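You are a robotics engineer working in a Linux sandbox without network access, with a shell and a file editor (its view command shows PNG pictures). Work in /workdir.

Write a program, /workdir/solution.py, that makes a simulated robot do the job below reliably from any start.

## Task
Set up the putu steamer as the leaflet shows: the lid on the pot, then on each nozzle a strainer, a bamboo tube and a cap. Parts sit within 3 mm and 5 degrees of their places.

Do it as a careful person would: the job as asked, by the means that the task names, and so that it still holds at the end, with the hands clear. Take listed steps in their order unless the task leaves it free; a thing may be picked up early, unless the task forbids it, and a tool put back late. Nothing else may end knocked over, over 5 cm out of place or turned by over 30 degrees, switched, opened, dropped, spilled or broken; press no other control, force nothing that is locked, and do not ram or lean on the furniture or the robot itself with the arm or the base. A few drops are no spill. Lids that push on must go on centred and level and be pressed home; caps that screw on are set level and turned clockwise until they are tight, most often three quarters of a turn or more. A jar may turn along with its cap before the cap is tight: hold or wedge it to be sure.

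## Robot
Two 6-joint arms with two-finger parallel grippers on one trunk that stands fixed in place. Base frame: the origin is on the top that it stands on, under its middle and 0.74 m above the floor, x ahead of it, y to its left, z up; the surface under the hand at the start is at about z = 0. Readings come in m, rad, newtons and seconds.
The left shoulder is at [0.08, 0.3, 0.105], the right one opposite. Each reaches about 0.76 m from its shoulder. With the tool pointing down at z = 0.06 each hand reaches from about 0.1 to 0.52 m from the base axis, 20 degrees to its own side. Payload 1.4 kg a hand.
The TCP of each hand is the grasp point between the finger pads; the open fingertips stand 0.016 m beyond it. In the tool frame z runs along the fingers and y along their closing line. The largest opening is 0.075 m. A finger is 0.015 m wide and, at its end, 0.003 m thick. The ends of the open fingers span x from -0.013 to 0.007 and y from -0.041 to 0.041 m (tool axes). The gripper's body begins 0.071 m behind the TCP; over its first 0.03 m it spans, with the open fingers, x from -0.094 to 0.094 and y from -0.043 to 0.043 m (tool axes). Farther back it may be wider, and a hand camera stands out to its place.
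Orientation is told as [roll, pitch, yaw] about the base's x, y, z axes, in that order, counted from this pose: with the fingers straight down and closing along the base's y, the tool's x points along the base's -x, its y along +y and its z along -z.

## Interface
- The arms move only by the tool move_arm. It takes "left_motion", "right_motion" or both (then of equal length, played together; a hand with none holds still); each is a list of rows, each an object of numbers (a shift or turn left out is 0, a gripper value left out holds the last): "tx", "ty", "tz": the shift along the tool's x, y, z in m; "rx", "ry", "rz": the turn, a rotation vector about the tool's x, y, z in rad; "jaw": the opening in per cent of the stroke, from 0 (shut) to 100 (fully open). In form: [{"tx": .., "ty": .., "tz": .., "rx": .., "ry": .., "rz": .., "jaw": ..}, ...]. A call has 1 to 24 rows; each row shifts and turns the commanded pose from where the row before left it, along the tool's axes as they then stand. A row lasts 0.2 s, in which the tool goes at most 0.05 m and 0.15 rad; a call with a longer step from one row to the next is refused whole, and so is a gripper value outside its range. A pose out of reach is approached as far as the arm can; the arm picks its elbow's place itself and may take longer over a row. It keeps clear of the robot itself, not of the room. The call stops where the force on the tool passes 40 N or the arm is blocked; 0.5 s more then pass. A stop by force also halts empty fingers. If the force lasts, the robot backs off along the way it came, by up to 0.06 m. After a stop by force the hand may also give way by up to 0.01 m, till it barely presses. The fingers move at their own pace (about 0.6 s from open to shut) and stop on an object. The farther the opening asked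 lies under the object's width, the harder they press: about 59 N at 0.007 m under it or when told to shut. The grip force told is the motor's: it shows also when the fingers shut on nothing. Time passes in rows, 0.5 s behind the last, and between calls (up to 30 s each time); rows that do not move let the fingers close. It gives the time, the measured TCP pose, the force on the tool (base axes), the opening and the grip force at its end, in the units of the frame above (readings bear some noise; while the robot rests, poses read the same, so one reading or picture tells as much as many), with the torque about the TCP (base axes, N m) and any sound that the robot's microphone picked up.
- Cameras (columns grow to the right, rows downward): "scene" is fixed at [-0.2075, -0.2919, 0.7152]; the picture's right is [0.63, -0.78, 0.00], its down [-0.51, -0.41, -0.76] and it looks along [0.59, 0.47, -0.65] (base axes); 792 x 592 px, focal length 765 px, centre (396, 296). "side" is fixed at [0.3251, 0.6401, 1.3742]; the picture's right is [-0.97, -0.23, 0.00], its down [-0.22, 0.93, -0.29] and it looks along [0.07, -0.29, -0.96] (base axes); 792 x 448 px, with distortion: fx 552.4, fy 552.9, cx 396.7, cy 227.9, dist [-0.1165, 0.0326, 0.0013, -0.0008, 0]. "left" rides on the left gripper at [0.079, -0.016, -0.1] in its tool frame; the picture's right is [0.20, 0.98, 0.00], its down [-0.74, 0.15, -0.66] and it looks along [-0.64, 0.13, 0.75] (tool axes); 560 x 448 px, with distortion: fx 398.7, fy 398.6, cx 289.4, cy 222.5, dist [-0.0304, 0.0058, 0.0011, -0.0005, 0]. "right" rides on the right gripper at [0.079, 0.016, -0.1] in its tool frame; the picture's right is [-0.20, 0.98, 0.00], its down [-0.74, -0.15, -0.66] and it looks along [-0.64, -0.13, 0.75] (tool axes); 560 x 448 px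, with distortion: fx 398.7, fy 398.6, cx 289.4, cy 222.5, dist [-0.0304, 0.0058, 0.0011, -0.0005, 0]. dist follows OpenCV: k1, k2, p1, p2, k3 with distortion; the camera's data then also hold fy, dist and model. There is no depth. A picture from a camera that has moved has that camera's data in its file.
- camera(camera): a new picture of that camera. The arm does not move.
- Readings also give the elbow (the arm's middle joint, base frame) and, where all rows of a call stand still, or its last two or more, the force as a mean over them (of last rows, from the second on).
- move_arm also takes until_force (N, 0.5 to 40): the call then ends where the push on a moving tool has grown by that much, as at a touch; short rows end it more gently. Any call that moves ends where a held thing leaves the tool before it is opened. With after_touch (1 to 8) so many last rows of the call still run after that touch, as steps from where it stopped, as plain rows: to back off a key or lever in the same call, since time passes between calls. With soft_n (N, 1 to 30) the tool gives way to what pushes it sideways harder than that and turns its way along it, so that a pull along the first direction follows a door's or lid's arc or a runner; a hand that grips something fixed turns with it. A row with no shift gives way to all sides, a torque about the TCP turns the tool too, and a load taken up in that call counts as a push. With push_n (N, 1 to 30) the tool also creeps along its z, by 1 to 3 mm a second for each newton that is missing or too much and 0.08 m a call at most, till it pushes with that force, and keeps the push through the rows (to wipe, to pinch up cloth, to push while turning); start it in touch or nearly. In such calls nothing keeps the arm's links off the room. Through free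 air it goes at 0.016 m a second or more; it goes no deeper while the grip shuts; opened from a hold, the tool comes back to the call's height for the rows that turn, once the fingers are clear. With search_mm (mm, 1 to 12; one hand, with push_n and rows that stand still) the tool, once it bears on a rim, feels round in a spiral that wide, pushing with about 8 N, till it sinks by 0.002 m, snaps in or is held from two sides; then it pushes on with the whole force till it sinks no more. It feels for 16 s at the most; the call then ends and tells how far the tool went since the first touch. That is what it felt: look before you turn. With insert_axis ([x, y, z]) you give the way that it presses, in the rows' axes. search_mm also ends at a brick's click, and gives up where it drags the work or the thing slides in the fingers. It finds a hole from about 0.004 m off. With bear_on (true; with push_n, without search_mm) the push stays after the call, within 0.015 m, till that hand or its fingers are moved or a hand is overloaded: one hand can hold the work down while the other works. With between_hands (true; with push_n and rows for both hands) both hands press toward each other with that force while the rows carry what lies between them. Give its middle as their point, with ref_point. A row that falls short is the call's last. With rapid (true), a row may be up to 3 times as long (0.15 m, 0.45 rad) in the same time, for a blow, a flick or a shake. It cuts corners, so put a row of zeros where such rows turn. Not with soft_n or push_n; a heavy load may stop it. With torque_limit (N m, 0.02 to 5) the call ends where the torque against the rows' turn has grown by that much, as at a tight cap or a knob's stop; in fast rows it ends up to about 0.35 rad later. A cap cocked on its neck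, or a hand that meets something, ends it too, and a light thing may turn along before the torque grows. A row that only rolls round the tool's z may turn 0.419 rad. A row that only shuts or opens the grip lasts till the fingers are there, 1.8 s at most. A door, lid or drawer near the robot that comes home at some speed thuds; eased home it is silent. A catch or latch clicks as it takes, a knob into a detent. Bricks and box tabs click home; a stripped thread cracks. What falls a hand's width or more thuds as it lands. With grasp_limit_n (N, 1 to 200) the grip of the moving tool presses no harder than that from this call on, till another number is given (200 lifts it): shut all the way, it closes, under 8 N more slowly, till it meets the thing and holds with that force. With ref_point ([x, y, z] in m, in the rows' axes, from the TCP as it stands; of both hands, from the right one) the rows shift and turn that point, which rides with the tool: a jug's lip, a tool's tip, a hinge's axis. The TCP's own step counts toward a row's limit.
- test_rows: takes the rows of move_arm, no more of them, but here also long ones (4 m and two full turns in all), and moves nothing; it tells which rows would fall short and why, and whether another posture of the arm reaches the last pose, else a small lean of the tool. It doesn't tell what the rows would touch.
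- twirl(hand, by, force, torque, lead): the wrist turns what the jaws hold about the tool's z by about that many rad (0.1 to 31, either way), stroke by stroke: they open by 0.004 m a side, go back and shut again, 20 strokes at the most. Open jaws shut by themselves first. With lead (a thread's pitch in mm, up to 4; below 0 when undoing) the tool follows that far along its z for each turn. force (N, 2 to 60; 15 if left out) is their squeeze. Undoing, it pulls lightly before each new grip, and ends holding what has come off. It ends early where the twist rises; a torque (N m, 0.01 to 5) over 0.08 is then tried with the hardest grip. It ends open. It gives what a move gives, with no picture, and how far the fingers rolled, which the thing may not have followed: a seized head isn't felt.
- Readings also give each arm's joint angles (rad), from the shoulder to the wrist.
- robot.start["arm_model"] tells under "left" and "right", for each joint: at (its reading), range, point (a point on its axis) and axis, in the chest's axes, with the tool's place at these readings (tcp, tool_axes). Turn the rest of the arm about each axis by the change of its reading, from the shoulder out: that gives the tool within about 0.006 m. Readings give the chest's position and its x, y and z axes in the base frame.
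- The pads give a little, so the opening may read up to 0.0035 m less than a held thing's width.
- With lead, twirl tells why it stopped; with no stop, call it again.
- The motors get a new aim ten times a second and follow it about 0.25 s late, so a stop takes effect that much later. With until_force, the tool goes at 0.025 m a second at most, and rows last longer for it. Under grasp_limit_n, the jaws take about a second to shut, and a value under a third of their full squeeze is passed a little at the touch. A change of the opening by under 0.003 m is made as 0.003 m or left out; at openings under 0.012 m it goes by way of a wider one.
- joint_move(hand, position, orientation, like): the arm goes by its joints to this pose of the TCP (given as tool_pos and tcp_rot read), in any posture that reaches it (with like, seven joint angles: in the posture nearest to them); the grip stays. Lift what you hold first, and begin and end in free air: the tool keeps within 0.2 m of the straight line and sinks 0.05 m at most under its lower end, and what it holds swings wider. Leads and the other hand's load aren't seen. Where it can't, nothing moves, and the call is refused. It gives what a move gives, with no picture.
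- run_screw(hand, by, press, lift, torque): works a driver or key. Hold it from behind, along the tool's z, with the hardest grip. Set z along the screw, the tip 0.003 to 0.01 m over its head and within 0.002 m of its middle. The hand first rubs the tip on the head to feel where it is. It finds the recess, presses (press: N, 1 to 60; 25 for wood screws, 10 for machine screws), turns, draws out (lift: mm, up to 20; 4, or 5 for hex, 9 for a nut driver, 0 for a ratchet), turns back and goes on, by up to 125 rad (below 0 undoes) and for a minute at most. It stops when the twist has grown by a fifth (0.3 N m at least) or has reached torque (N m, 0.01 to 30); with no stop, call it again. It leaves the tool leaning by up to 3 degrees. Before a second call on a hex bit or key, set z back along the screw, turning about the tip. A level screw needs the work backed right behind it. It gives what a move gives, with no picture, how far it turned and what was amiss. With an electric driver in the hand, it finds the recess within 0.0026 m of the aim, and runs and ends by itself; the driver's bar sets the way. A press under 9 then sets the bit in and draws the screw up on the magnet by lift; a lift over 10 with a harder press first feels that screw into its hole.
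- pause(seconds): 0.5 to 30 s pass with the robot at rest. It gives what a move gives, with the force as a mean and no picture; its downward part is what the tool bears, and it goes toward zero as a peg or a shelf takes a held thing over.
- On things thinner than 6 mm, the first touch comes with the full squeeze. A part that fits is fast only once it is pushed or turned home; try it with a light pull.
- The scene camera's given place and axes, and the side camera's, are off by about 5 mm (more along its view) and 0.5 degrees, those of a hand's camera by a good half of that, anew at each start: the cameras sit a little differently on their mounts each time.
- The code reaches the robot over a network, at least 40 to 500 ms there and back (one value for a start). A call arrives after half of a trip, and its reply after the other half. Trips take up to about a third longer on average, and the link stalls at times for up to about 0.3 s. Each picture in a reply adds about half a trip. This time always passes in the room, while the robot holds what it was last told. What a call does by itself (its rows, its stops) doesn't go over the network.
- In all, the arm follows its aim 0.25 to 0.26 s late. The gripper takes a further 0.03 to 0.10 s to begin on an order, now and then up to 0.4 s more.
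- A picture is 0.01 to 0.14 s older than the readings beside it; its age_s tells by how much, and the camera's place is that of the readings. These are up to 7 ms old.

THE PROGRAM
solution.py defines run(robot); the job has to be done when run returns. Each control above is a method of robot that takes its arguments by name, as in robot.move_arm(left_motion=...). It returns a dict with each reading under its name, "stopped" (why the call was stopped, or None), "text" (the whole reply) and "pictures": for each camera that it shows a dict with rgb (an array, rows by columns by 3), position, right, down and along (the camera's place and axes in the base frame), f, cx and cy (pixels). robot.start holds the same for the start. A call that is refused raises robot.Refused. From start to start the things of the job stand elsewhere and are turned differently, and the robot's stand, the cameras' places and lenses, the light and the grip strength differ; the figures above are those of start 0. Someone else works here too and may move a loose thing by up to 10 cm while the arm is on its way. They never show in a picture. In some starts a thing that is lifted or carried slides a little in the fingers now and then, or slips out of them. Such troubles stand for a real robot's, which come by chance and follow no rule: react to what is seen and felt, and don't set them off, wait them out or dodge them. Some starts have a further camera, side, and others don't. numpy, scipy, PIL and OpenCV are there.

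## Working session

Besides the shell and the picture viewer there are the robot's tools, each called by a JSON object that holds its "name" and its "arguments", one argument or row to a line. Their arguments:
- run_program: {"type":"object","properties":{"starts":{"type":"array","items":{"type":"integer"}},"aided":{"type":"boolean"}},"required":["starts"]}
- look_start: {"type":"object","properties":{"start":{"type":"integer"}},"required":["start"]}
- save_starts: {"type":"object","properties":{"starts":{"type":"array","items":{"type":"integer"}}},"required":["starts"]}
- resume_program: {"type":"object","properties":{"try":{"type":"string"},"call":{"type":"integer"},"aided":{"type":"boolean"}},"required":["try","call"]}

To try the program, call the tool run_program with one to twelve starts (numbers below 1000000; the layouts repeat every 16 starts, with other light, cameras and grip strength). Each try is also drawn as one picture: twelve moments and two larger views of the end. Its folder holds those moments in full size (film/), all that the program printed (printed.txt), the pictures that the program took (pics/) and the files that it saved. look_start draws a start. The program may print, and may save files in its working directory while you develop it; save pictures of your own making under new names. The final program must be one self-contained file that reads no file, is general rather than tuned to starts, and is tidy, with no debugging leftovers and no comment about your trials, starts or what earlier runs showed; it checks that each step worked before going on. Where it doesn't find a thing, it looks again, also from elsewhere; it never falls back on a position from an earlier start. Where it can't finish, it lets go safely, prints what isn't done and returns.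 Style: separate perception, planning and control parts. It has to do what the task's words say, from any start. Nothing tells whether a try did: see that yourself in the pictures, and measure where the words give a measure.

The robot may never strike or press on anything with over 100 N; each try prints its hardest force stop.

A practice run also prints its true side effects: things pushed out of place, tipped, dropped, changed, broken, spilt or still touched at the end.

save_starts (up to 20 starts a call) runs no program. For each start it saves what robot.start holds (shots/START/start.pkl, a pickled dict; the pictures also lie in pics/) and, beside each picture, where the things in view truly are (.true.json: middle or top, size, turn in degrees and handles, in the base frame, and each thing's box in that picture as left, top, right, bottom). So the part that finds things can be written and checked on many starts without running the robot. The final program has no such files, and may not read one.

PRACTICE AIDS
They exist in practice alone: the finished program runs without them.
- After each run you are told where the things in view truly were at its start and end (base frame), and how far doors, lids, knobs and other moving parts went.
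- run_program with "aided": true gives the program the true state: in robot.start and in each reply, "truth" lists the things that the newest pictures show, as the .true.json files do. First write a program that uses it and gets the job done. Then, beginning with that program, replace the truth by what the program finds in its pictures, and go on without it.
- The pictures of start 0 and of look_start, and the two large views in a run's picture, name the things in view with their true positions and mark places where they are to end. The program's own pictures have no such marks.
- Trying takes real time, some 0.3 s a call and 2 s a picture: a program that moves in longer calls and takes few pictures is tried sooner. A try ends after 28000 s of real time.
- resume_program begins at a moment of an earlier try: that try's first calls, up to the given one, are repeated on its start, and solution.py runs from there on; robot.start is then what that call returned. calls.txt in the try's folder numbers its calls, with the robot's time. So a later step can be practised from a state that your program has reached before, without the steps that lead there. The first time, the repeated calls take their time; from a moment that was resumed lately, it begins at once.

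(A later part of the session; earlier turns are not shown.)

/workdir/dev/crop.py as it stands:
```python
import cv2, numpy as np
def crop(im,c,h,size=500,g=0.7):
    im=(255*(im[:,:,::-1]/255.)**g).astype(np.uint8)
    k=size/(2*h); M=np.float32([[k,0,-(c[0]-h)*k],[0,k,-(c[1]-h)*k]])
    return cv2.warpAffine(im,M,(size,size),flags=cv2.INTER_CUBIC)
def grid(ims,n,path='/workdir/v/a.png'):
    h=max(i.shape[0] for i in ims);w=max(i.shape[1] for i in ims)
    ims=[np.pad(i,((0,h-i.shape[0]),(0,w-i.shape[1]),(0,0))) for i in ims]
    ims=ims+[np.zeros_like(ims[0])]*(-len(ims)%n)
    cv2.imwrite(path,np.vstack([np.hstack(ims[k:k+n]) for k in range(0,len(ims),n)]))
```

View /workdir/runs/024_start123/film.png

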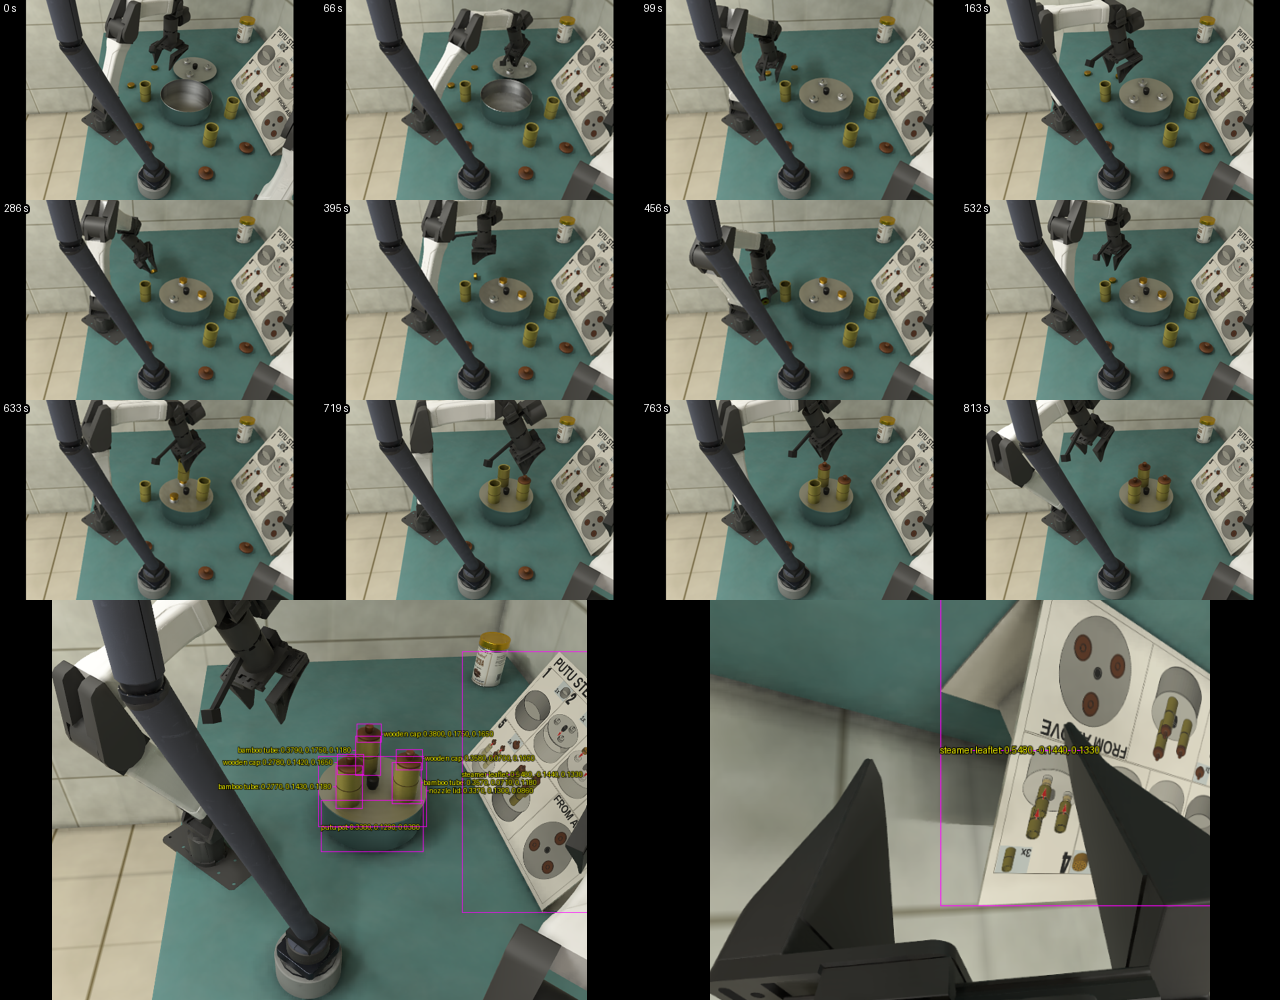

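```bash
cd /workdir/dev; cat lib.py | head -60; sed -n 1,400p ../runs/024_start124/log.txt | sed -n '140,290p' | cut -c1-200
```

```text
import glob, pickle, os, sys, time
for f in sorted(glob.glob('/workdir/dev/src/*.py')): exec(compile(open(f).read().replace('if miss @ weight @ miss > gate:','if setattr(self,"surprise",miss@weight@miss) or self.surprise>gate:'),f,'exec'))
_bo=View.bears_out
def _bo2(s,p,fit,h): s.last=fit; return _bo(s,p,fit,h)
View.bears_out=_bo2
from crop import crop, grid
from base import fk, ik, IDX
np.set_printoptions(precision=4,suppress=True,linewidth=170)
def loadlog(run): return pickle.load(open(f'/workdir/runs/{run}/log.pkl','rb'))
def overlay(pic,items,size=400,full=False,text=''):
    U=[pic.project(carry(fr,np.vstack([m.outline(inverse(fr)[:3,3],np.linalg.norm(fr[:3,3])/pic.focal[0]*4)[0],m.spots]))) for m,fr in items]
    U=np.vstack(U) if U else np.zeros((0,2)); U=U[pic.contains(U,0)]
    if full or not len(U): c=np.array([pic.width,pic.height])/2; h=pic.width/2
    else: c=(U.min(0)+U.max(0))/2; h=(U.max(0)-U.min(0)).max()/2+8
    im=crop(pic.rgb,c,h,size)
    for u in (U-c+h)*size/(2*h): cv2.circle(im,tuple(int(round(x*16)) for x in u),14,(0,0,255),-1,cv2.LINE_AA,4)
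    cv2.putText(im,text,(3,14),0,.45,(255,255,255),1,cv2.LINE_AA); return im
class _U(pickle.Unpickler):
    def persistent_load(s,n): return globals()[n]
def loadlook(run,n):
    d='/workdir/runs/'+run.replace('.','_start')
    d=_U(open(f'{d}/looks/{int(n):03d}.pkl','rb')).load()
    for th in d['world'].things:
        if not hasattr(th,'attitude'): th.attitude=np.eye(4)
    b=d['world'].belief
    if not hasattr(b,'first_spread'):
        b.first_spread=World(pickle.load(open('/workdir/shots/0/start.pkl','rb'))).belief.first_spread; b.first_spread=np.r_[b.first_spread,np.zeros(len(b.mean))][:len(b.mean)]
    for a in d['world'].arms.values():
        if not hasattr(a,'discord'): a.discord=0
        if not hasattr(a,'views'): a.views=3
        if not hasattr(a,'parked'): a.parked=REST
    for k,p in d['palettes'].items():
        if not hasattr(p,'samples'): p.samples=np.tile(p.table,(100,1))
    return d
  #56 left c110 0.3s lid:0.78 str*:0.68s19 str:0.85s18 str:0.91
      miss [-0.2 -0.1 1.0] lean 0.1
release strainer[0.415 0.327 0.091] seat1 (cpu 39)
    c111 182s l m1 at[409.5 327.1 108.4] t15 err[-0.8 -0.5 2.3] F[0 -0 -0] gap44.5 
    c112 184s l m7 at[405.8 326.5 136.4] t15 err[0.2 -0.5 -2.4] F[1 -1 -1] gap44.5 
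  #57 left c113 0.4s lid:0.73 str:0.88s19 str:0.85s19 str:0.90
      miss [-0.0 -0.0 0.9] lean 0.4
fill strainer (cpu 39)
  #58 scene c114 0.3s lid:0.82 tub:0.88 tub:0.87 cap:0.70 cap:0.68
  #59 side c115 0.2s lid:0.74 tub:0.77 tub:0.79 cap:0.80 cap:0.62 str:0.84
take strainer[0.555 0.527 -0.000] (cpu 40)
    c116 190s l m14 at[543.4 518.0 52.2] t25 err[-0.3 -3.4 1.3] F[-2 -0 -0] gap56.2 
  #60 left c117 0.1s str:0.86s19
    c118 191s l m4 at[543.2 519.1 51.4] t25 err[-0.1 -2.6 0.9] F[-0 -0 1] gap56.2 
    c119 194s l m7 at[549.0 522.3 26.7] t25 err[-0.4 -2.2 3.7] F[-1 0 -0] gap56.2 
  #61 left c120 0.2s str:0.76s19
    c121 195s l m4 at[549.6 522.6 22.0] t25 err[0.0 -1.7 2.1] F[-1 -0 -0] gap56.2 
    c122 197s l m4 at[549.7 523.0 19.7] t25 err[0.1 -1.3 -0.2] F[-2 -1 -0] gap56.2 
    c123 198s l m4 at[549.5 523.5 20.1] t25 err[0.0 -0.9 0.3] F[-2 -1 0] gap56.2 
    c124 200s l m1 at[549.6 524.5 17.6] t25 err[0.1 0.1 -2.2] F[-0 -1 -0] gap31.2 
    c125 202s l m7 at[549.3 524.4 39.2] t24 err[-0.2 -0.1 -3.3] F[-0 -2 -1] gap31.2 
  #62 left c126 0.4s str*:0.59s19
put strainer[0.554 0.526 0.021] seat2 (cpu 41)
    c127 208s l m19 at[520.3 349.4 154.2] t36 err[0.9 -0.1 -1.5] F[1 1 0] gap31.2 
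    c128 212s l m19 at[349.0 241.3 131.4] t25 err[2.2 -0.4 0.5] F[2 1 -0] gap31.2 
  #63 left c129 0.5s lid:0.70 str:0.89s19 str:0.80s18 str*:0.66s19
      miss [2.1 0.6 23.4] lean 0.4
    c130 214s l m5 at[347.3 241.1 119.7] t25 err[0.4 -0.3 -0.1] F[1 -0 0] gap31.2 
  #64 left c131 0.7s lid:0.75 str:0.89s19 str:0.84s18 str*:0.70x16
      miss [0.5 0.1 13.3] lean 177.8
TROUBLE the strainer has tipped in the fingers
recover (cpu 42)
    c132 218s l m9 at[347.9 239.9 148.3] t25 err[0.3 -1.1 -1.0] F[-1 0 -0] gap31.2 
  #65 left c133 0.8s lid:0.72 str:0.88s19 str:MISSED0.31s14 str:MISSED0.82 str*:MISSED0.30 str*:0.54
set_down strainer[0.352 0.239 0.129] (cpu 43)
lay strainer[0.352 0.239 0.129] spot[0.55 0.53 -0.00]L0 (cpu 43)
    c134 223s l m18 at[513.2 357.4 131.8] t29 err[-0.7 -2.9 1.8] F[-2 -1 -1] gap31.2 
    c135 228s l m18 at[552.3 523.3 39.8] t26 err[2.2 -1.3 5.4] F[0 0 0] gap31.2 
  #66 left c136 0.2s str*:0.63s19
    c137 230s l m5 at[551.4 523.1 28.2] t26 err[1.7 -1.5 3.8] F[-2 -2 0] gap31.2 
    c138 231s l m4 at[551.2 524.0 26.8] t26 err[1.5 -0.6 2.4] F[1 0 1] gap31.2 
    c139 232s l m4 at[549.2 523.8 22.8] t25 err[-0.6 -0.8 -1.7] F[-1 -1 -2] gap31.2 
    c140 234s l m6 at[550.3 524.6 18.9] t25 err[0.5 -0.1 1.4] F[-1 -0 -0] gap31.2 
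    c141 235s l m1 at[550.4 524.6 17.8] t25 err[-1.0 -0.8 -2.8] F[1 0 1] gap44.1 
    c142 237s l m7 at[542.2 521.0 38.4] t24 err[-1.9 -0.8 -9.9] F[0 -0 -1] gap44.1 
  #67 left c143 0.3s NEW:str[0.55 0.53 0.00]
  #68 scene c144 0.3s lid:0.85 tub:0.87 tub:0.88 cap:0.69 cap:0.61 str:0.84
  #69 side c145 0.3s lid:0.82x17 tub:0.80 tub:0.78 tub:0.79 cap:0.80 cap:0.54 str:0.68 str:0.70
    c146 244s l m17 at[384.4 298.5 176.2] t16 err[1.0 1.2 -1.2] F[1 1 0] gap74.9 
  #70 left c147 0.4s lid:0.73 str:0.90s19 str:HIDDEN0.91 str:0.91
    c148 250s l m16 at[119.8 150.9 151.1] t8 err[0.3 -1.5 -0.2] F[1 0 0] gap74.9 
  #71 left c149 0.2s tub:0.76 tub:0.81 cap:0.74x17 cap:0.75
    c150 255s l m16 at[306.1 265.3 188.1] t18 err[-2.0 -1.7 -0.8] F[-1 0 -1] gap74.9 
  #72 left c151 0.2s lid:0.76 str:0.88s19 str:0.89s19 str:0.91
fill strainer (cpu 49)
  #73 scene c152 0.3s lid:0.79 tub:0.85 tub:0.87 cap:0.67 cap:0.73 str:0.84
  #74 side c153 0.2s tub:0.75 tub:0.81 cap:0.81 cap:0.68
take strainer[0.554 0.527 0.000] (cpu 50)
    c154 258s l m1 at[307.5 264.7 188.5] t18 err[-0.6 -1.4 -0.7] F[-1 1 -1] gap56.2 
    c155 262s l m19 at[540.9 520.0 52.6] t25 err[-1.2 -2.8 2.4] F[-2 -0 0] gap56.2 
  #75 left c156 0.1s str:0.86s19
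    c157 264s l m4 at[541.6 520.1 52.9] t25 err[-1.1 -1.5 2.3] F[-2 -1 -0] gap56.2 
    c158 266s l m7 at[549.0 523.4 27.5] t25 err[0.1 -0.9 4.4] F[-0 -1 -0] gap56.2 
  #76 left c159 0.2s str:0.77s19
    c160 268s l m4 at[549.9 523.5 25.0] t25 err[0.9 -0.8 4.9] F[-0 -0 0] gap56.2 
    c161 270s l m4 at[549.0 523.4 19.0] t25 err[-0.1 -0.8 -1.1] F[-1 -0 1] gap56.2 
    c162 271s l m4 at[548.9 523.7 19.0] t25 err[-0.2 -0.5 -1.1] F[-1 0 0] gap56.2 
    c163 273s l m1 at[550.0 522.3 17.5] t25 err[0.9 -1.8 -2.6] F[-2 -2 0] gap31.2 
    c164 275s l m7 at[549.9 522.9 40.9] t25 err[-0.2 0.8 -1.4] F[-2 -0 -1] gap31.2 
  #77 left c165 0.3s str*:0.62s19
put strainer[0.555 0.525 0.023] seat2 (cpu 50)
    c166 280s l m18 at[494.8 379.7 141.5] t33 err[2.0 2.1 0.2] F[2 0 1] gap31.2 
    c167 284s l m18 at[349.5 242.8 132.0] t25 err[2.8 1.0 1.1] F[1 0 -0] gap31.2 
  #78 left c168 0.4s lid:0.71 str:0.90s19 str:0.80 str*:0.68s19
      miss [3.0 2.0 23.9] lean 0.6
    c169 286s l m5 at[347.9 241.6 121.1] t25 err[1.3 0.0 1.3] F[-0 1 1] gap31.2 
    c170 288s l m4 at[345.2 242.2 119.7] t25 err[-1.5 0.7 -0.2] F[-1 -0 -0] gap31.2 
    c171 289s l m4 at[347.2 241.0 120.0] t25 err[0.6 -0.4 0.2] F[1 -0 1] gap31.2 
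    c172 291s l m4 at[347.5 241.0 119.8] t25 err[0.9 -0.4 -0.0] F[1 -1 1] gap31.2 
    c173 292s l m4 at[345.7 240.8 119.1] t25 err[-0.9 -0.6 -0.7] F[-3 1 -3] gap31.2 
  #79 left c174 0.7s lid:0.77 str:0.90s19 str:0.84s13 str*:0.59s19
      miss [-1.2 -1.2 10.8] lean 0.1
    c175 294s l m4 at[345.5 240.8 119.0] t25 err[-1.1 -1.2 -0.9] F[-1 -0 -0] gap31.2 
    c176 296s l m4 at[346.3 241.9 120.0] t25 err[-0.3 -0.1 0.1] F[-0 -1 -1] gap31.2 
  #80 left c177 0.7s lid:0.75 str:0.88s18 str:0.85s18 str*:0.73x30
      miss [3.7 -0.3 10.6] lean 177.9
TROUBLE the strainer has tipped in the fingers
recover (cpu 53)
    c178 299s l m9 at[345.2 242.4 148.1] t25 err[-1.2 0.6 -1.6] F[-1 -0 -1] gap31.2 
  #81 left c179 1.3s lid:0.70 str:0.88s19 str:MISSED0.42s16 str:MISSED0.46 str*:0.57x26
set_down strainer[0.350 0.241 0.129] (cpu 54)
lay strainer[0.350 0.241 0.129] spot[0.55 0.53 0.00]L0 (cpu 54)
    c180 305s l m18 at[497.3 364.3 145.5] t25 err[-0.5 -2.2 1.6] F[-2 -1 -1] gap31.2 
    c181 310s l m18 at[550.2 523.1 38.0] t24 err[0.6 -2.2 3.8] F[-1 -1 -1] gap31.2 
  #82 left c182 0.3s str*:0.61s19
    c183 312s l m5 at[549.3 522.6 21.7] t25 err[0.3 -1.9 -2.8] F[2 1 1] gap31.2 
    c184 313s l m4 at[549.9 523.6 24.4] t25 err[0.8 -1.0 -0.1] F[-1 -0 -0] gap31.2 
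    c185 315s l m6 at[549.8 524.3 19.2] t25 err[0.7 -0.2 1.7] F[2 0 0] gap31.2 
    c186 316s l m1 at[549.9 524.2 19.3] t25 err[-0.7 -1.1 -1.3] F[3 1 -0] gap44.1 
    c187 318s l m7 at[542.8 520.7 44.9] t25 err[-0.9 -0.8 -4.9] F[-1 0 -0] gap44.1 
  #83 left c188 0.3s NEW:str[0.55 0.53 0.00]
  #84 scene c189 0.3s lid:0.83 tub:0.87 tub:0.87 cap:0.69 cap:0.61 str:0.84
  #85 side c190 0.3s lid:0.82 tub:0.79 tub:0.76 tub:0.79 cap:0.80 cap:0.52 str:0.73 str:0.74
    c191 324s l m15 at[354.4 338.2 184.4] t9 err[1.7 0.4 -0.9] F[1 0 1] gap74.9 
  #86 left c192 0.3s lid:0.76 str:0.84s19 str:0.92s14 str:0.98
fill strainer (cpu 57)
  #87 scene c193 0.3s lid:0.82 tub:0.86 tub:0.87 cap:0.69 cap:0.68 str:0.88
  #88 side c194 0.2s lid:0.76 tub:0.76 tub:0.77 cap:0.81 cap:0.65 str:0.79
shifting_plan strainer[0.554 0.527 0.000] (cpu 58)
TROUBLE no strainer can be reached
recover (cpu 76)
    c195 345s l m5 at[352.5 338.9 197.4] t9 err[-0.8 -0.3 -0.4] F[-2 1 -1] gap74.9 
  #89 left c196 0.4s lid:0.76 str:0.87s19 str:0.90s18 str:0.98
  #90 scene c197 0.3s lid:0.82 tub:0.87 tub:0.86 cap:0.69 cap:0.68 str:0.88
  #91 side c198 0.3s lid:0.71 tub:0.76 tub:0.79 cap:0.82 cap:0.64
fill strainer (cpu 77)
  #92 scene c199 0.3s lid:0.81 tub:0.88 tub:0.87 cap:0.74 cap:0.69 str:0.88
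  #93 side c200 0.3s lid:0.70 tub:0.75 tub:0.77 cap:0.81 cap:0.63
take strainer[0.554 0.527 0.000] (cpu 78)
    c201 350s l m1 at[352.7 338.6 197.5] t9 err[-0.7 -0.4 -0.3] F[-0 -0 0] gap56.2 
    c202 353s l m15 at[540.8 517.6 52.8] t30 err[-0.5 -3.0 2.3] F[-2 -0 0] gap56.2 
  #94 left c203 0.2s str:0.89s19
    c204 355s l m4 at[540.9 518.2 52.7] t30 err[-0.2 -2.8 2.2] F[-2 -1 -0] gap56.2 
    c205 357s l m4 at[541.3 520.1 51.1] t30 err[0.2 -1.0 0.7] F[0 0 0] gap56.2 
    c206 359s l m7 at[548.7 523.9 23.7] t30 err[0.2 -0.5 0.8] F[-4 -2 -1] gap56.2 
  #95 left c207 0.2s str:0.74s19
    c208 361s l m4 at[550.0 524.2 22.2] t30 err[1.3 -0.0 2.3] F[-0 0 -0] gap56.2 
    c209 362s l m4 at[548.8 524.0 18.8] t30 err[0.1 -0.2 -1.0] F[0 0 1] gap56.2 
    c210 364s l m1 at[549.2 524.5 18.6] t30 err[0.6 0.3 -1.1] F[2 1 0] gap30.8 
    c211 366s l m7 at[548.8 524.8 36.3] t29 err[-0.2 0.3 -7.1] F[0 0 -1] gap30.8 
  #96 left c212 0.6s str*:0.59s19
put strainer[0.555 0.527 0.018] seat2 (cpu 79)
    c213 372s l m18 at[478.0 366.8 143.5] t30 err[2.4 1.4 0.3] F[1 1 1] gap30.8 
    c214 376s l m18 at[347.1 242.4 132.5] t30 err[0.9 -0.1 1.1] F[2 -1 -0] gap30.8 
  #97 left c215 0.4s lid:0.76 str:0.88s19 str:0.80s16 str*:0.67s19
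      miss [1.2 0.3 23.8] lean 0.2
    c216 378s l m5 at[346.9 241.6 121.4] t30 err[0.8 -0.8 1.0] F[1 0 1] gap30.8 
    c217 380s l m4 at[346.8 241.6 121.4] t30 err[0.7 -0.8 1.0] F[1 0 0] gap30.8 
    c218 381s l m4 at[346.0 242.6 120.2] t30 err[-0.1 0.3 -0.2] F[2 0 -0] gap30.8 
  #98 left c219 0.4s lid:0.75 str:0.91s17 str:0.84 str*:0.63s19
      miss [-0.0 0.4 11.6] lean 0.4
    c220 384s l m8 at[346.1 243.0 109.5] t30 err[0.0 0.5 4.2] F[0 0 4] gap30.8 
  #99 left c221 0.6s lid:0.73 str:0.86s15 str:0.76 str*:0.60s19
      miss [-0.3 0.3 0.8] lean 0.6
release strainer[0.352 0.241 0.091] seat2 (cpu 81)
    c222 386s l m1 at[345.3 242.6 106.7] t30 err[-2.3 0.7 -0.4] F[-0 0 1] gap44.1 
    c223 388s l m7 at[335.8 244.8 133.3] t30 err[-1.5 0.4 -3.9] F[0 1 -0] gap44.1 
  #100 left c224 0.4s lid:0.77 str:0.91s19 str:0.84s14 str:0.77s19
      miss [-0.5 0.2 0.9] lean 0.1
fill tube (cpu 82)
  #101 scene c225 0.3s tub:0.86 tub:0.87 cap:0.73 cap:0.74
```

```bash
cd /workdir/dev; cat src/g_view.py src/g_wsight.py
```

```text
# ======================================================================================================
# Perception: finding and following the things in a picture
# ======================================================================================================

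COLOURS = {  # log(red / green) and log(blue / green), counted from those of the table top
    "table": ((0.02, 0), (-0.15, -0.05)),
    "grey": ((0.31, 0.03), (0.37, -0.12), (0.47, -0.02)),
    "bamboo": ((0.36, -0.55), (0.37, -0.75), (0.4, -1.0), (0.3, -1.3)),
    "brass": ((0.54, -0.68), (0.58, -0.95), (0.6, -1.25)),
    "wood": ((0.66, -0.22), (0.75, -0.36), (0.87, -0.62))}
LIKENESS = {"bamboo": {"brass": 0.5}, "brass": {"bamboo": 0.5}}
GROUND = np.stack(np.meshgrid(np.arange(-0.1, 0.95, 4 * MM), np.arange(-0.6, 0.85, 4 * MM), [0.0]), -1).reshape(-1, 3)
GROUND = GROUND[np.hypot(GROUND[:, 0] - 0.06, np.abs(GROUND[:, 1]) - 0.3) < 0.85]
SEARCH_GRID = GROUND[(np.rint(GROUND[:, :2] / (4 * MM)) % 8 == 0).all(axis=1) & (GROUND[:, 0] > 0.05)] + [0, 0, 0.01]
WORK_AREA = SEARCH_GRID[np.linalg.norm(SEARCH_GRID - [0.35, 0.2, 0], axis=1) < 0.33]

Perch = collections.namedtuple("Perch", "level tilt height")  # a height to rest at; the spreads in degrees and mm
ON_TABLE, ON_LID, ASKEW = Perch(0.0, 0.1, 0.3), Perch(0.082, 7, 5), (Perch(0.01, 9, 15), Perch(0.06, 7, 10))


class Palette:
    """Sorts one camera's pixels by colour, taking the table top as the measure of its colour cast."""

    def __init__(self):
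        self.samples = np.tile([-0.34, -0.07], (5, 1))

    def sort(self, picture, bare):
        """The index of each pixel's colour; `bare` are pixels that should show the table top."""
        levels = np.log(picture.smooth + 4)
        hues = levels[..., ::2] - levels[..., 1:2]
        shown = hues[bare[:, 1].astype(int), bare[:, 0].astype(int)]
        self.samples = np.vstack([self.samples, shown[shown[:, 0] < -0.16]])[-2000:]
        some = self.samples[::len(self.samples) // 300 + 1]
        crowded = some[(cdist(some, self.samples) < 0.06).sum(axis=1).argmax()]
        table = np.median(self.samples[np.linalg.norm(self.samples - crowded, axis=1) < 0.08], axis=0)
        hues = hues - table.astype(np.float32)
        gaps = [np.minimum.reduce([(hues[..., 0] - a) ** 2 + (hues[..., 1] - b) ** 2 for a, b in shades])
                for shades in COLOURS.values()]
        return np.argmin(gaps, axis=0)


def patch_points(part, frames):
    """Points that a camera sees inside and just outside the coloured patch of a part at these poses in its frame."""
    angles = DEG * np.array([0, 35, 65, 82, 90, 98, 115, 145, 180, -145, -115, -98, -90, -82, -65, -35])
    low, high = part.patch
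    eye = inverse(frames)[..., :3, 3]
    rise = np.clip(-2 * np.cos(angles), -0.5, 0.5) * np.sign(eye[..., 2:] - (low + high) / 2)
    around = angles + bearing(eye)[..., None]

    def ring(radius, span):
        return carry(frames, np.stack([radius * np.cos(around), radius * np.sin(around),
                                       (low + high) / 2 + span * rise], axis=-1))

    inside = [ring(0.8 * part.radius, 0.95 * (high - low)), ring(0.4 * part.radius, 0.5 * (high - low))]
    sideways = 1 - np.abs(unit(eye)[..., 2:])
    return np.concatenate(inside, axis=-2), ring(1.05 * part.radius + 5 * MM, high - low + 16 * MM * sideways ** 2)


class View:
    """One picture set in the world, which it updates."""

    def __init__(self, world, name, picture, palette):
        self.world, self.name, self.picture = world, name, picture
        self.arm = world.arms.get(name)
        self.fits = {}
        self.robot = [(Beads(STAND_BEADS), np.eye(4), 8 * MM)]
        for arm in world.arms.values():
            if arm is not self.arm:
                self.robot.append((arm.beads(arm.joints), np.eye(4), 12 * MM))
        ground = carry(inverse(self.camera()), WORK_AREA)
        pixels = picture.project(ground)
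        self.classes = palette.sort(picture, pixels[picture.contains(pixels) & ~self.hider()(ground)])

    def camera(self, state=None):
        return self.world.camera(self.name, state)

    def covers(self, without):
        """All that may be in the way of the camera: shapes, their poses and their margins."""
        covers = self.robot + [(shape, frame, 1.5 * MM if isinstance(shape, Part) else 10 * MM)
                               for shape, frame in self.world.bodies(without)]
        if self.arm:
            shapes = self.arm.model.fingers(self.arm.opening) + [PALM]
            covers += [(shape, self.arm.tool(), 1 * MM) for shape in shapes]
        return covers

    def hider(self, without=(), around=None, reach=0.0):
        """A test for which points in the camera's frame are covered; it is quicker near a given place."""
        camera = self.camera()
        covers = [(shape, inverse(frame) @ camera, margin) for shape, frame, margin in self.covers(without)]
        if around is not None:
            covers = [(shape, lens, margin) for shape, lens, margin in covers
                      if shape.hides(carry(lens, around[None]), lens[:3, 3], margin + reach)[0]]

        def hidden(points):
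            near = points.reshape(-1, 3) - 4 * MM * unit(points.reshape(-1, 3))
            found = np.zeros(len(near), bool)
            for shape, lens, margin in covers:
                found |= shape.hides(carry(lens, near), lens[:3, 3], margin)
            return found.reshape(points.shape[:-1])
        return hidden

    def shows(self, colour, points):
        """How like a colour the pixels of some points in the camera's frame are, from 0 to 1."""
        alike = {colour: 1.0, **LIKENESS.get(colour, {})}
        pixels = np.rint(self.picture.project(points)).astype(int)
        rows, columns = pixels[..., 1].clip(0, self.picture.height - 1), pixels[..., 0].clip(0, self.picture.width - 1)
        return np.array([alike.get(name, 0.0) for name in COLOURS])[self.classes[rows, columns]]

    def share(self, colour, points, hidden=None):
        """For each group of points, the share that is in view and the share of these that shows a colour."""
        seen = self.picture.contains(self.picture.project(points))
        if hidden:
            seen = seen & ~hidden(points)
        return seen.mean(axis=-1), (seen * self.shows(colour, points)).sum(axis=-1) / (seen.sum(axis=-1) + 0.1)

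    def brightness(self, points):
        return sample(self.picture.smooth[..., 1], self.picture.project(points).reshape(-1, points.shape[-2], 2))

    # --- following known things ---

    def expect(self, thing):
        """A thing's pose in the camera's frame, its covariance, and how far off it may be at the most."""
        expected, doubt = self.world.belief.predict(lambda states: inverse(self.camera(states)) @ thing.frame(states))
        return expected, doubt, 3 * np.sqrt(np.linalg.eigvalsh(doubt[3:, 3:])[-1])

    def bears_out(self, part, fit, hidden):
        """Whether edges and colour both speak for a part's fit."""
        in_view, coloured = self.share(part.colour, patch_points(part, fit.frame)[0], hidden)
        return (fit.support > part.support and fit.count >= 20 and in_view > 0.25
                and coloured > np.clip(1.6 - 2 * fit.support, 0.15, 0.55))

    def fit_near(self, thing, without):
        """The best fit close to where a thing should be, and the test for what may cover it there."""
        part = thing.part
        expected, doubt, scatter = self.expect(thing)
        hidden = self.hider(without, carry(expected, part.middle), part.size + scatter)
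        return Tracker(self.picture, part, hidden).fit(expected, doubt), hidden

    def follow(self, thing):
        """Looks for a thing where it should be. Tells whether it is "seen", "gone", "missed" or "hidden"."""
        part = thing.part
        expected, doubt, scatter = self.expect(thing)
        middle = carry(expected, part.middle)
        twins = [np.linalg.norm(other.position - thing.position) for other in self.world.of(part) if other is not thing]
        if (middle[2] < 0.02 or not self.picture.contains(self.picture.project(middle), -150)
                or scatter > max(0.7 * min(twins, default=1.0), part.radius)):
            return "hidden"
        hidden = self.hider([thing], middle, part.size + scatter)
        in_view, coloured = self.share(part.colour, patch_points(part, expected)[0], hidden)
        outline_tells = not self.arm and thing.confirmed and not thing.carrier
        if in_view < 0.15 and not outline_tells:
            return "hidden"
        fit = Tracker(self.picture, part, hidden).fit(expected, doubt)
        sure = thing.confirmed or fit.support > part.support + 0.1
        if self.bears_out(part, fit, hidden) and sure and self.take(thing, fit):
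            return "seen"
        if thing.on_pot:
            return "missed" if fit.count >= 60 and (fit.support < part.support or in_view > 0.5) else "hidden"
        if (outline_tells and fit.count >= 60 and fit.support < 0.2
                or in_view > 0.5 and coloured < 0.15 and scatter < 1.2 * part.radius):
            return "gone"
        return "missed" if in_view > 0.75 and middle[2] < 0.45 else "hidden"

    def allow_for_slide(self, thing):
        """Where a held thing fits badly, looks for it farther down in the fingers."""
        first = self.fit_near(thing, [thing])[0]
        if first.support > 0.6:
            return
        spread = spreads(2, 0.01 if thing.spins else 5, 2, 3)
        best, most = None, 0.0
        for frame in raised(thing.frame(), -np.arange(0, thing.handle.rise, 6 * MM)):
            fit, hidden = self.fit_near(self.world.guess(thing.part, frame, spread, thing.carrier), [thing])
            better = fit.support > max(0.55, first.support + 0.1) and fit.merit > most
            if better and self.bears_out(thing.part, fit, hidden):
                best, most = frame, fit.merit
        if most:
            thing.put(best, spread, thing.carrier)

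    def take(self, thing, fit):
        """Lets a fit correct the thing's pose and the camera's, once a hand's camera has seen the thing."""
        def miss(states):
            return step_between(fit.frame, inverse(self.camera(states)) @ thing.frame(states))

        if self.arm or thing.confirmed:
            information, gate = fit.information / (1 + fit.count / 150), 40 if thing.confirmed else 24
            if not any(self.world.belief.observe(miss, trust * information, gate) for trust in (1, 0.15)):
                return False
            if not thing.confirmed:
                self.world.footprints.append(thing.position)
            thing.confirmed = True
        if self.arm and not thing.seat and self.other_side_up(thing, fit):
            thing.put(thing.frame() @ thing.part.overturn, spreads(0.5, 0.01, 1, 0.5), thing.carrier)
            thing.loosen(6 * thing.on_side, 4 * thing.on_side, 0, 0)
        self.fits[thing] = fit
        return True

    def other_side_up(self, thing, fit):
        """Whether a clear view of one of a thing's faces belies what was taken for its top, the face with the holes."""
        part = thing.part
        if not len(part.spots):
            return False
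        top_shows = inverse(fit.frame)[2, 3] > part.middle[2]
        frame = fit.frame if top_shows else fit.frame @ part.overturn
        face, hidden = carry(frame, part.spots), self.hider([thing])
        clear = (part.radius * self.picture.focal[0] / face[0, 2] > 23
                 and self.share(part.colour, face, hidden)[0] > 0.8
                 and unit(inverse(frame)[:3, 3] - part.spots[0])[2] > 0.45)
        return clear and top_shows != bool(Tracker(self.picture, part, hidden).match_spots(frame))

    def measure_seat(self):
        """Finds out from the open fingers how the hand's camera really sits."""
        def tool(states):
            return inverse(self.arm.lens(states))

        fingers = Wire(FINGER_EDGES * [1, self.arm.model.sign, 1])
        fit = Tracker(self.picture, fingers, lambda points: np.zeros(len(points), bool)).fit(
            *self.world.belief.predict(tool))
        if fit.support > 0.75:
            doubt = inverse(fit.information + 1e-6 * np.eye(6)) + np.diag(np.square(spreads(0.2, 0.2, 0.4, 0.4)))
            self.arm.fingers_seen = self.world.belief.observe(lambda states: step_between(fit.frame, tool(states)),
                                                              inverse(doubt), gate=40)

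    # --- finding new things ---

    def candidates(self, part, level, lean, unseen):
        """Poses with a lean, at a height, in which the part covers a patch of its colour and outline in the
        picture; each with a score, the best first."""
        world, camera = self.world, self.camera()
        lens, hidden = inverse(camera), self.hider(unseen)
        yaws = [0.0] if abs(np.sin(lean)) < 0.1 else DEG * np.arange(0, 360, 20)
        attitudes = part.resting([0, 0, 0], turn_about(2, yaws) @ turn_about(1, lean))
        height = carry(attitudes[0], [0, 0, part.patch.mean()])[2]
        feet = GROUND[::1 if part.radius < 0.05 else 3] + [0, 0, level]
        if level and part is not LID:
            feet = feet[np.linalg.norm(feet - world.of(POT)[0].position, axis=1) < np.hypot(LID.radius, level)]
        tops = carry(lens, feet + [0, 0, height])
        keep = camera[2, 3] - level - height > 0.3 * np.linalg.norm(tops, axis=1)
        keep &= self.picture.contains(self.picture.project(tops)) & (self.shows(part.colour, tops) > 0)
        feet = feet[keep][~hidden(tops[keep])]
        if world.leaflet is not None:
            feet = feet[LEAFLET.distance(carry(inverse(world.leaflet), feet + [0, 0, height])) > 0.5 * part.radius]
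        feet = feet[::len(feet) * len(yaws) // 20000 + 1]
        frames = shifted(attitudes, feet[:, None]).reshape(-1, 4, 4)
        inside, outside = patch_points(part, lens @ frames)
        rough = self.share(part.colour, inside)[1] - 0.6 * self.share(part.colour, outside)[1]
        order = [index for index in np.argsort(-rough)[:600] if rough[index] > 0.42]
        frames, inside, outside = frames[order], inside[order], outside[order]
        in_view, coloured = self.share(part.colour, inside, hidden)
        around, spilt = self.share(part.colour, outside, hidden)
        ground = self.share("table", outside, hidden)[1] + (level > 0) * self.share("grey", outside, hidden)[1]
        scores = (coloured - spilt + 0.1 * in_view) * (in_view > 0.6) * (around > 0.5) * (ground > 0.35)
        middles, found = carry(frames, part.middle), []
        for index in np.argsort(-scores):
            alike = [other for other in found if flat_distance(middles[index], middles[other]) < 1.6 * part.radius]
            distinct = not alike or len(alike) == 1 and frames[index, :3, 2] @ frames[alike[0], :3, 2] < 0.3
            if scores[index] > 0.62 and distinct:
                found.append(index)
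        return [(scores[index], frames[index]) for index in found[:(part.count + 2) * min(len(yaws), 2)]]

    def sighted(self, point, height):
        """The place at a height in the room that lies in line with a point in the camera's frame."""
        eye, ray = self.camera()[:3, 3], self.camera()[:3, :3] @ point
        return eye + ray * (height - eye[2]) / ray[2]

    def knob_agrees(self, part, frame, hidden):
        """Tells the lid from the pot: the middle of the disc is in view, and dark on the lid alone."""
        if part not in (LID, POT):
            return True
        top = frame @ pose([0, 0, part.patch[1]])
        middle = carry(top, np.vstack([circle(radius, 12) for radius in (0.008, 0.016, 0.024)]))
        plate = self.brightness(carry(top, circle(0.04, 24)))
        dark = self.brightness(middle).min() / (np.median(plate) + 1)
        return self.share("grey", middle, hidden)[0] > 0.9 and (dark < 0.6) == (part is LID)

    def sightings(self, part, perch, lean, unseen):
        """Where the picture shows a part with a lean on a perch: how well it fits, the pose and the fit."""
        for score, frame in self.candidates(part, perch.level, lean, unseen):
            slack = 3 + 5 * np.linalg.norm(frame[:3, 3] - self.camera()[:3, 3]) + 40 * part.radius
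            yaw = 28 if not part.round else 0.01 + 12 * abs(np.sin(lean))
            spread = spreads(perch.tilt + 3 * abs(np.sin(lean)), yaw, slack, perch.height)
            guess = self.world.guess(part, frame, spread)
            scatter = self.expect(guess)[2]
            if any(other not in unseen for other in self.rivals(guess, scatter)):
                continue
            fit, hidden = self.fit_near(guess, unseen)
            if (fit.support > part.support + 0.1 and self.bears_out(part, fit, hidden)
                    and self.knob_agrees(part, fit.frame, hidden)):
                turned = yaw_of(self.camera() @ fit.frame @ inverse(frame))
                place = self.sighted(carry(fit.frame, part.middle), carry(frame, part.middle)[2])
                frame = part.resting([*place[:2], guess.position[2]], turn_about(2, turned) @ frame[:3, :3])
                spread[2:5] = spreads(0, min(yaw, 5), 50 if self.arm else 2 * slack, 0)[2:5]
                yield fit.merit + 0.5 * score - perch.level, frame, spread, scatter, fit

    def rivals(self, thing, scatter):
        """The known things of a kind that are so close to one as to be the same."""
        part = thing.part
        middle, reach = carry(thing.frame(), part.middle), max(part.radius, part.height / 2) + scatter / 2
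        return [other for other in self.world.of(part)
                if np.linalg.norm(carry(other.frame(), part.middle) - middle) < reach]

    def counted(self, part, fit):
        """Whether a fit lies in line with a thing of its kind that this picture has shown already."""
        beyond = 1.5 * carry(fit.frame, part.middle[None])
        lenses = [inverse(seen.frame) for other, seen in self.fits.items() if other.part is part]
        return any(part.hides(carry(lens, beyond), lens[:3, 3])[0] for lens in lenses)

    def discover(self, part, perches, leans):
        """Adds the things of a kind that the picture shows and that aren't known yet."""
        world = self.world
        unseen = [thing for thing in world.things if thing not in self.fits and not thing.carrier]
        found = [sighting for perch, lean in itertools.product(perches, leans)
                 for sighting in self.sightings(part, perch, lean, unseen)]
        for _, frame, spread, scatter, fit in sorted(found, key=lambda sighting: -sighting[0]):
            rivals = self.rivals(world.guess(part, frame, spread), scatter)
            if any(other not in unseen for other in rivals) or self.counted(part, fit):
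                continue
            if not self.arm and any(other.confirmed and not other.misses for other in rivals):
                for other in rivals:
                    other.misses += 1
                continue
            thing = Thing(part, world.belief, frame, spread)
            if self.take(thing, fit):
                world.things = [other for other in world.things if other not in rivals] + [thing]

    # --- the leaflet ---

    def leaflet_scores(self, frames):
        """How well the leaflet's face at these poses covers print, with the table top before it."""
        corners = MM * LEAFLET_FACE
        shares = np.array(list(itertools.product(np.linspace(0.03, 0.97, 7), (0.04, 0.35, 0.65, 0.95))))
        face = corners[0] + shares @ [corners[1] - corners[0], corners[3] - corners[0]]
        front = np.linspace(corners[0], corners[1], 9) + [0, -0.02, 0]
        frames = inverse(self.camera()) @ frames
        face, front = carry(frames, face), carry(frames, front)
        in_view, bare = self.share("table", face)
        edges = cv2.blur(np.minimum(np.linalg.norm(self.picture.directions, axis=2), 0.3), (9, 9)) / 0.3
        printed = sample(edges, self.picture.project(face)).sum(axis=1) / (in_view * face.shape[1] + 6)
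        facing = carry(inverse(frames), np.zeros(3)) @ np.cross(corners[1] - corners[0], corners[3] - corners[0]) > 0
        return (printed - 2 * bare + 0.5 * self.share("table", front)[1]) * facing * (in_view > 0.3)

    def find_leaflet(self):
        """The leaflet's pose and how well the picture bears it out; it stands facing the work."""
        places = np.array(list(itertools.product(np.arange(0.2, 0.95, 0.025), np.arange(-0.7, 0.8, 0.025), [0])))
        inward = np.arctan2(0.15 - places[:, 1], 0.3 - places[:, 0]) + np.pi / 2
        frames = standing(places, inward + np.arange(-60, 61, 10)[:, None] * DEG).reshape(-1, 4, 4)
        frames = frames[np.argsort(-self.leaflet_scores(frames))[:40]]
        for size in (1.0, 0.5):
            steps = size * np.array(list(itertools.product((-0.02, 0, 0.02), (-0.012, 0, 0.012), (-0.08, 0, 0.08))))
            frames = (frames[:, None] @ standing(steps * [1, 1, 0], steps[:, 2])).reshape(-1, 4, 4)
            frames = frames[np.argsort(-self.leaflet_scores(frames))[:40]]
        best, lens = Fit(np.eye(4)), inverse(self.camera())
        doubt = np.diag(np.square([0.7 * DEG, 0.7 * DEG, 2.5 * DEG, 25 * MM, 12 * MM, 6 * MM]))
        tracker = Tracker(self.picture, LEAFLET_EDGES, self.hider([LEAFLET]))
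        for frame in frames[::13]:
            fit = tracker.fit(lens @ frame, doubt)
            best = fit if fit.merit > best.merit else best
        found = self.camera() @ best.frame
        return standing(found[:3, 3] * [1, 1, 0], yaw_of(found)), best.merit


def rank(thing):
    return PARTS.index(thing.part)


class Sight:
    """Takes pictures and keeps the world up to date with them."""

    def __init__(self, robot, world):
        self.robot, self.world = robot, world
        self.palettes = {name: Palette() for name in robot.start["pictures"]}
        self.leaflet_merit = 0.0
        self.upset = False  # whether things may lie otherwise than upright on the table
        self.promise = np.zeros(len(SEARCH_GRID))  # how much each place is worth searching
        self.suspect([0.4, 0.1, 0], 0.3)

    def suspect(self, place, reach):
        """Marks the table around a place as worth searching."""
        self.promise += np.exp(-0.5 * (np.linalg.norm(SEARCH_GRID - place, axis=1) / reach) ** 2) / reach ** 2

    def doubt_leaflet(self):
        """Has the leaflet's pose measured anew in the next pictures of the fixed cameras."""
        self.leaflet_merit = 0.0

    def look(self, name, reply=None):
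        """Takes in a camera's picture, a new one unless a reply is given. Returns a verdict on each thing."""
        world, arm = self.world, self.world.arms.get(name)
        reply = reply or self.robot.camera(camera=name)
        picture = Picture(reply["pictures"][name])
        if arm:
            arm.note(picture.reported @ inverse(arm.mount))
        view = View(world, name, picture, self.palettes[name])
        if arm and not arm.fingers_seen and arm.opening > FULL_OPENING - 1 * MM:
            view.measure_seat()
        if not arm and self.leaflet_merit < 0.7:
            frame, merit = view.find_leaflet()
            if merit > max(self.leaflet_merit, 0.5):
                world.leaflet, self.leaflet_merit = frame, merit
        hints = [thing for thing in world.things if self.upset and not thing.confirmed]
        verdicts = {thing: self.update(view, thing) for thing in sorted(world.things, key=rank)
                    if thing not in hints and not (thing.part is POT and world.bears(thing))}
        for part in PARTS:
            if not self.knows_all(part):
                view.discover(part, self.perches(part), [0.0, *part.falls] if self.upset else [0.0])
            verdicts.update({thing: self.update(view, thing) for thing in world.of(part) if thing in hints})
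            self.weed(part, view)
        if arm:
            counts = collections.Counter(verdicts.values())
            arm.discord = max(arm.discord + counts["missed"] + counts["gone"] - counts["seen"], 0)
        ground = carry(inverse(view.camera()), SEARCH_GRID)
        self.promise *= 1 - (0.7 if arm else 0.2) * view.share("table", ground[:, None], view.hider())[0] * (
            np.linalg.norm(ground, axis=1) < (0.5 if arm else 2))
        return verdicts

    def look_round(self):
        """Looks through all fixed cameras."""
        for name in self.world.fixed:
            self.look(name)

    def perches(self, part):
        """Where a part may be; once something has fallen, that isn't on the table alone."""
        if self.upset and part is LID:
            return [ON_TABLE, *ASKEW]
        return [ON_TABLE, ON_LID] if self.upset and any(lid.seat for lid in self.world.of(LID)) else [ON_TABLE]

    def update(self, view, thing):
        """Follows a thing; where it doesn't fit, it may have been pushed a little or have slid in the fingers."""
        held = view.arm and thing.carrier is view.arm
        if held:
            view.allow_for_slide(thing)
        verdict = view.follow(thing)
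        if thing.on_pot and verdict == "missed":
            self.world.jolt(6)
            verdict = "seen" if view.follow(thing) == "seen" else "missed"
        for scale in (1, 2.5) if held else () if thing.on_pot else (1,):
            if view.arm and (verdict == "missed" or held and verdict == "gone"):
                self.world.belief.fade(view.arm.offsets, 1, np.full(6, 0.1 * DEG))
                raised_up = thing.carrier or thing.position[2] > 5 * MM
                thing.loosen(*scale * np.array((7, 20, 5, 5) if raised_up else (0, 20, 8, 0)))
                if held:
                    thing.pinch()
                verdict = view.follow(thing)
        if verdict == "seen" and (view.arm or not thing.carrier or thing.on_pot):
            thing.misses = 0
        elif verdict in ("missed", "gone"):
            thing.misses += 1
            if not thing.carrier and (verdict == "gone" or thing.misses > 3):
                self.lose(thing)
        return verdict

    def lose(self, thing):
        self.suspect(thing.position * [1, 1, 0], 0.1)
        self.world.forget(thing)

    def doubt(self, thing):
        """Takes in that a loose thing looks wrong from close by: it may lie another way up than was thought."""
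        thing.confirmed, self.upset = False, True

    def lose_fallen(self, thing):
        """Takes in that a thing has fallen: it may lie any way up, and may have pushed others."""
        self.lose(thing)
        self.upset = True
        for other in self.world.things:
            if not other.carrier and other.part is not POT:
                other.loosen(0, 5, 4, 0)

    def knows_all(self, part):
        sure = [thing for thing in self.world.of(part) if thing.carrier or thing.confirmed and not thing.misses]
        return len(sure) >= part.count

    def weed(self, part, view):
        """Drops the sightings of a kind of part that are ruled out by surer ones."""
        sure = [thing for thing in self.world.of(part) if thing.carrier or thing.confirmed and thing in view.fits]
        for thing in self.world.loose(part):
            if thing not in sure and (len(sure) >= part.count or not thing.confirmed and self.knows_all(part)):
                self.world.forget(thing)
```

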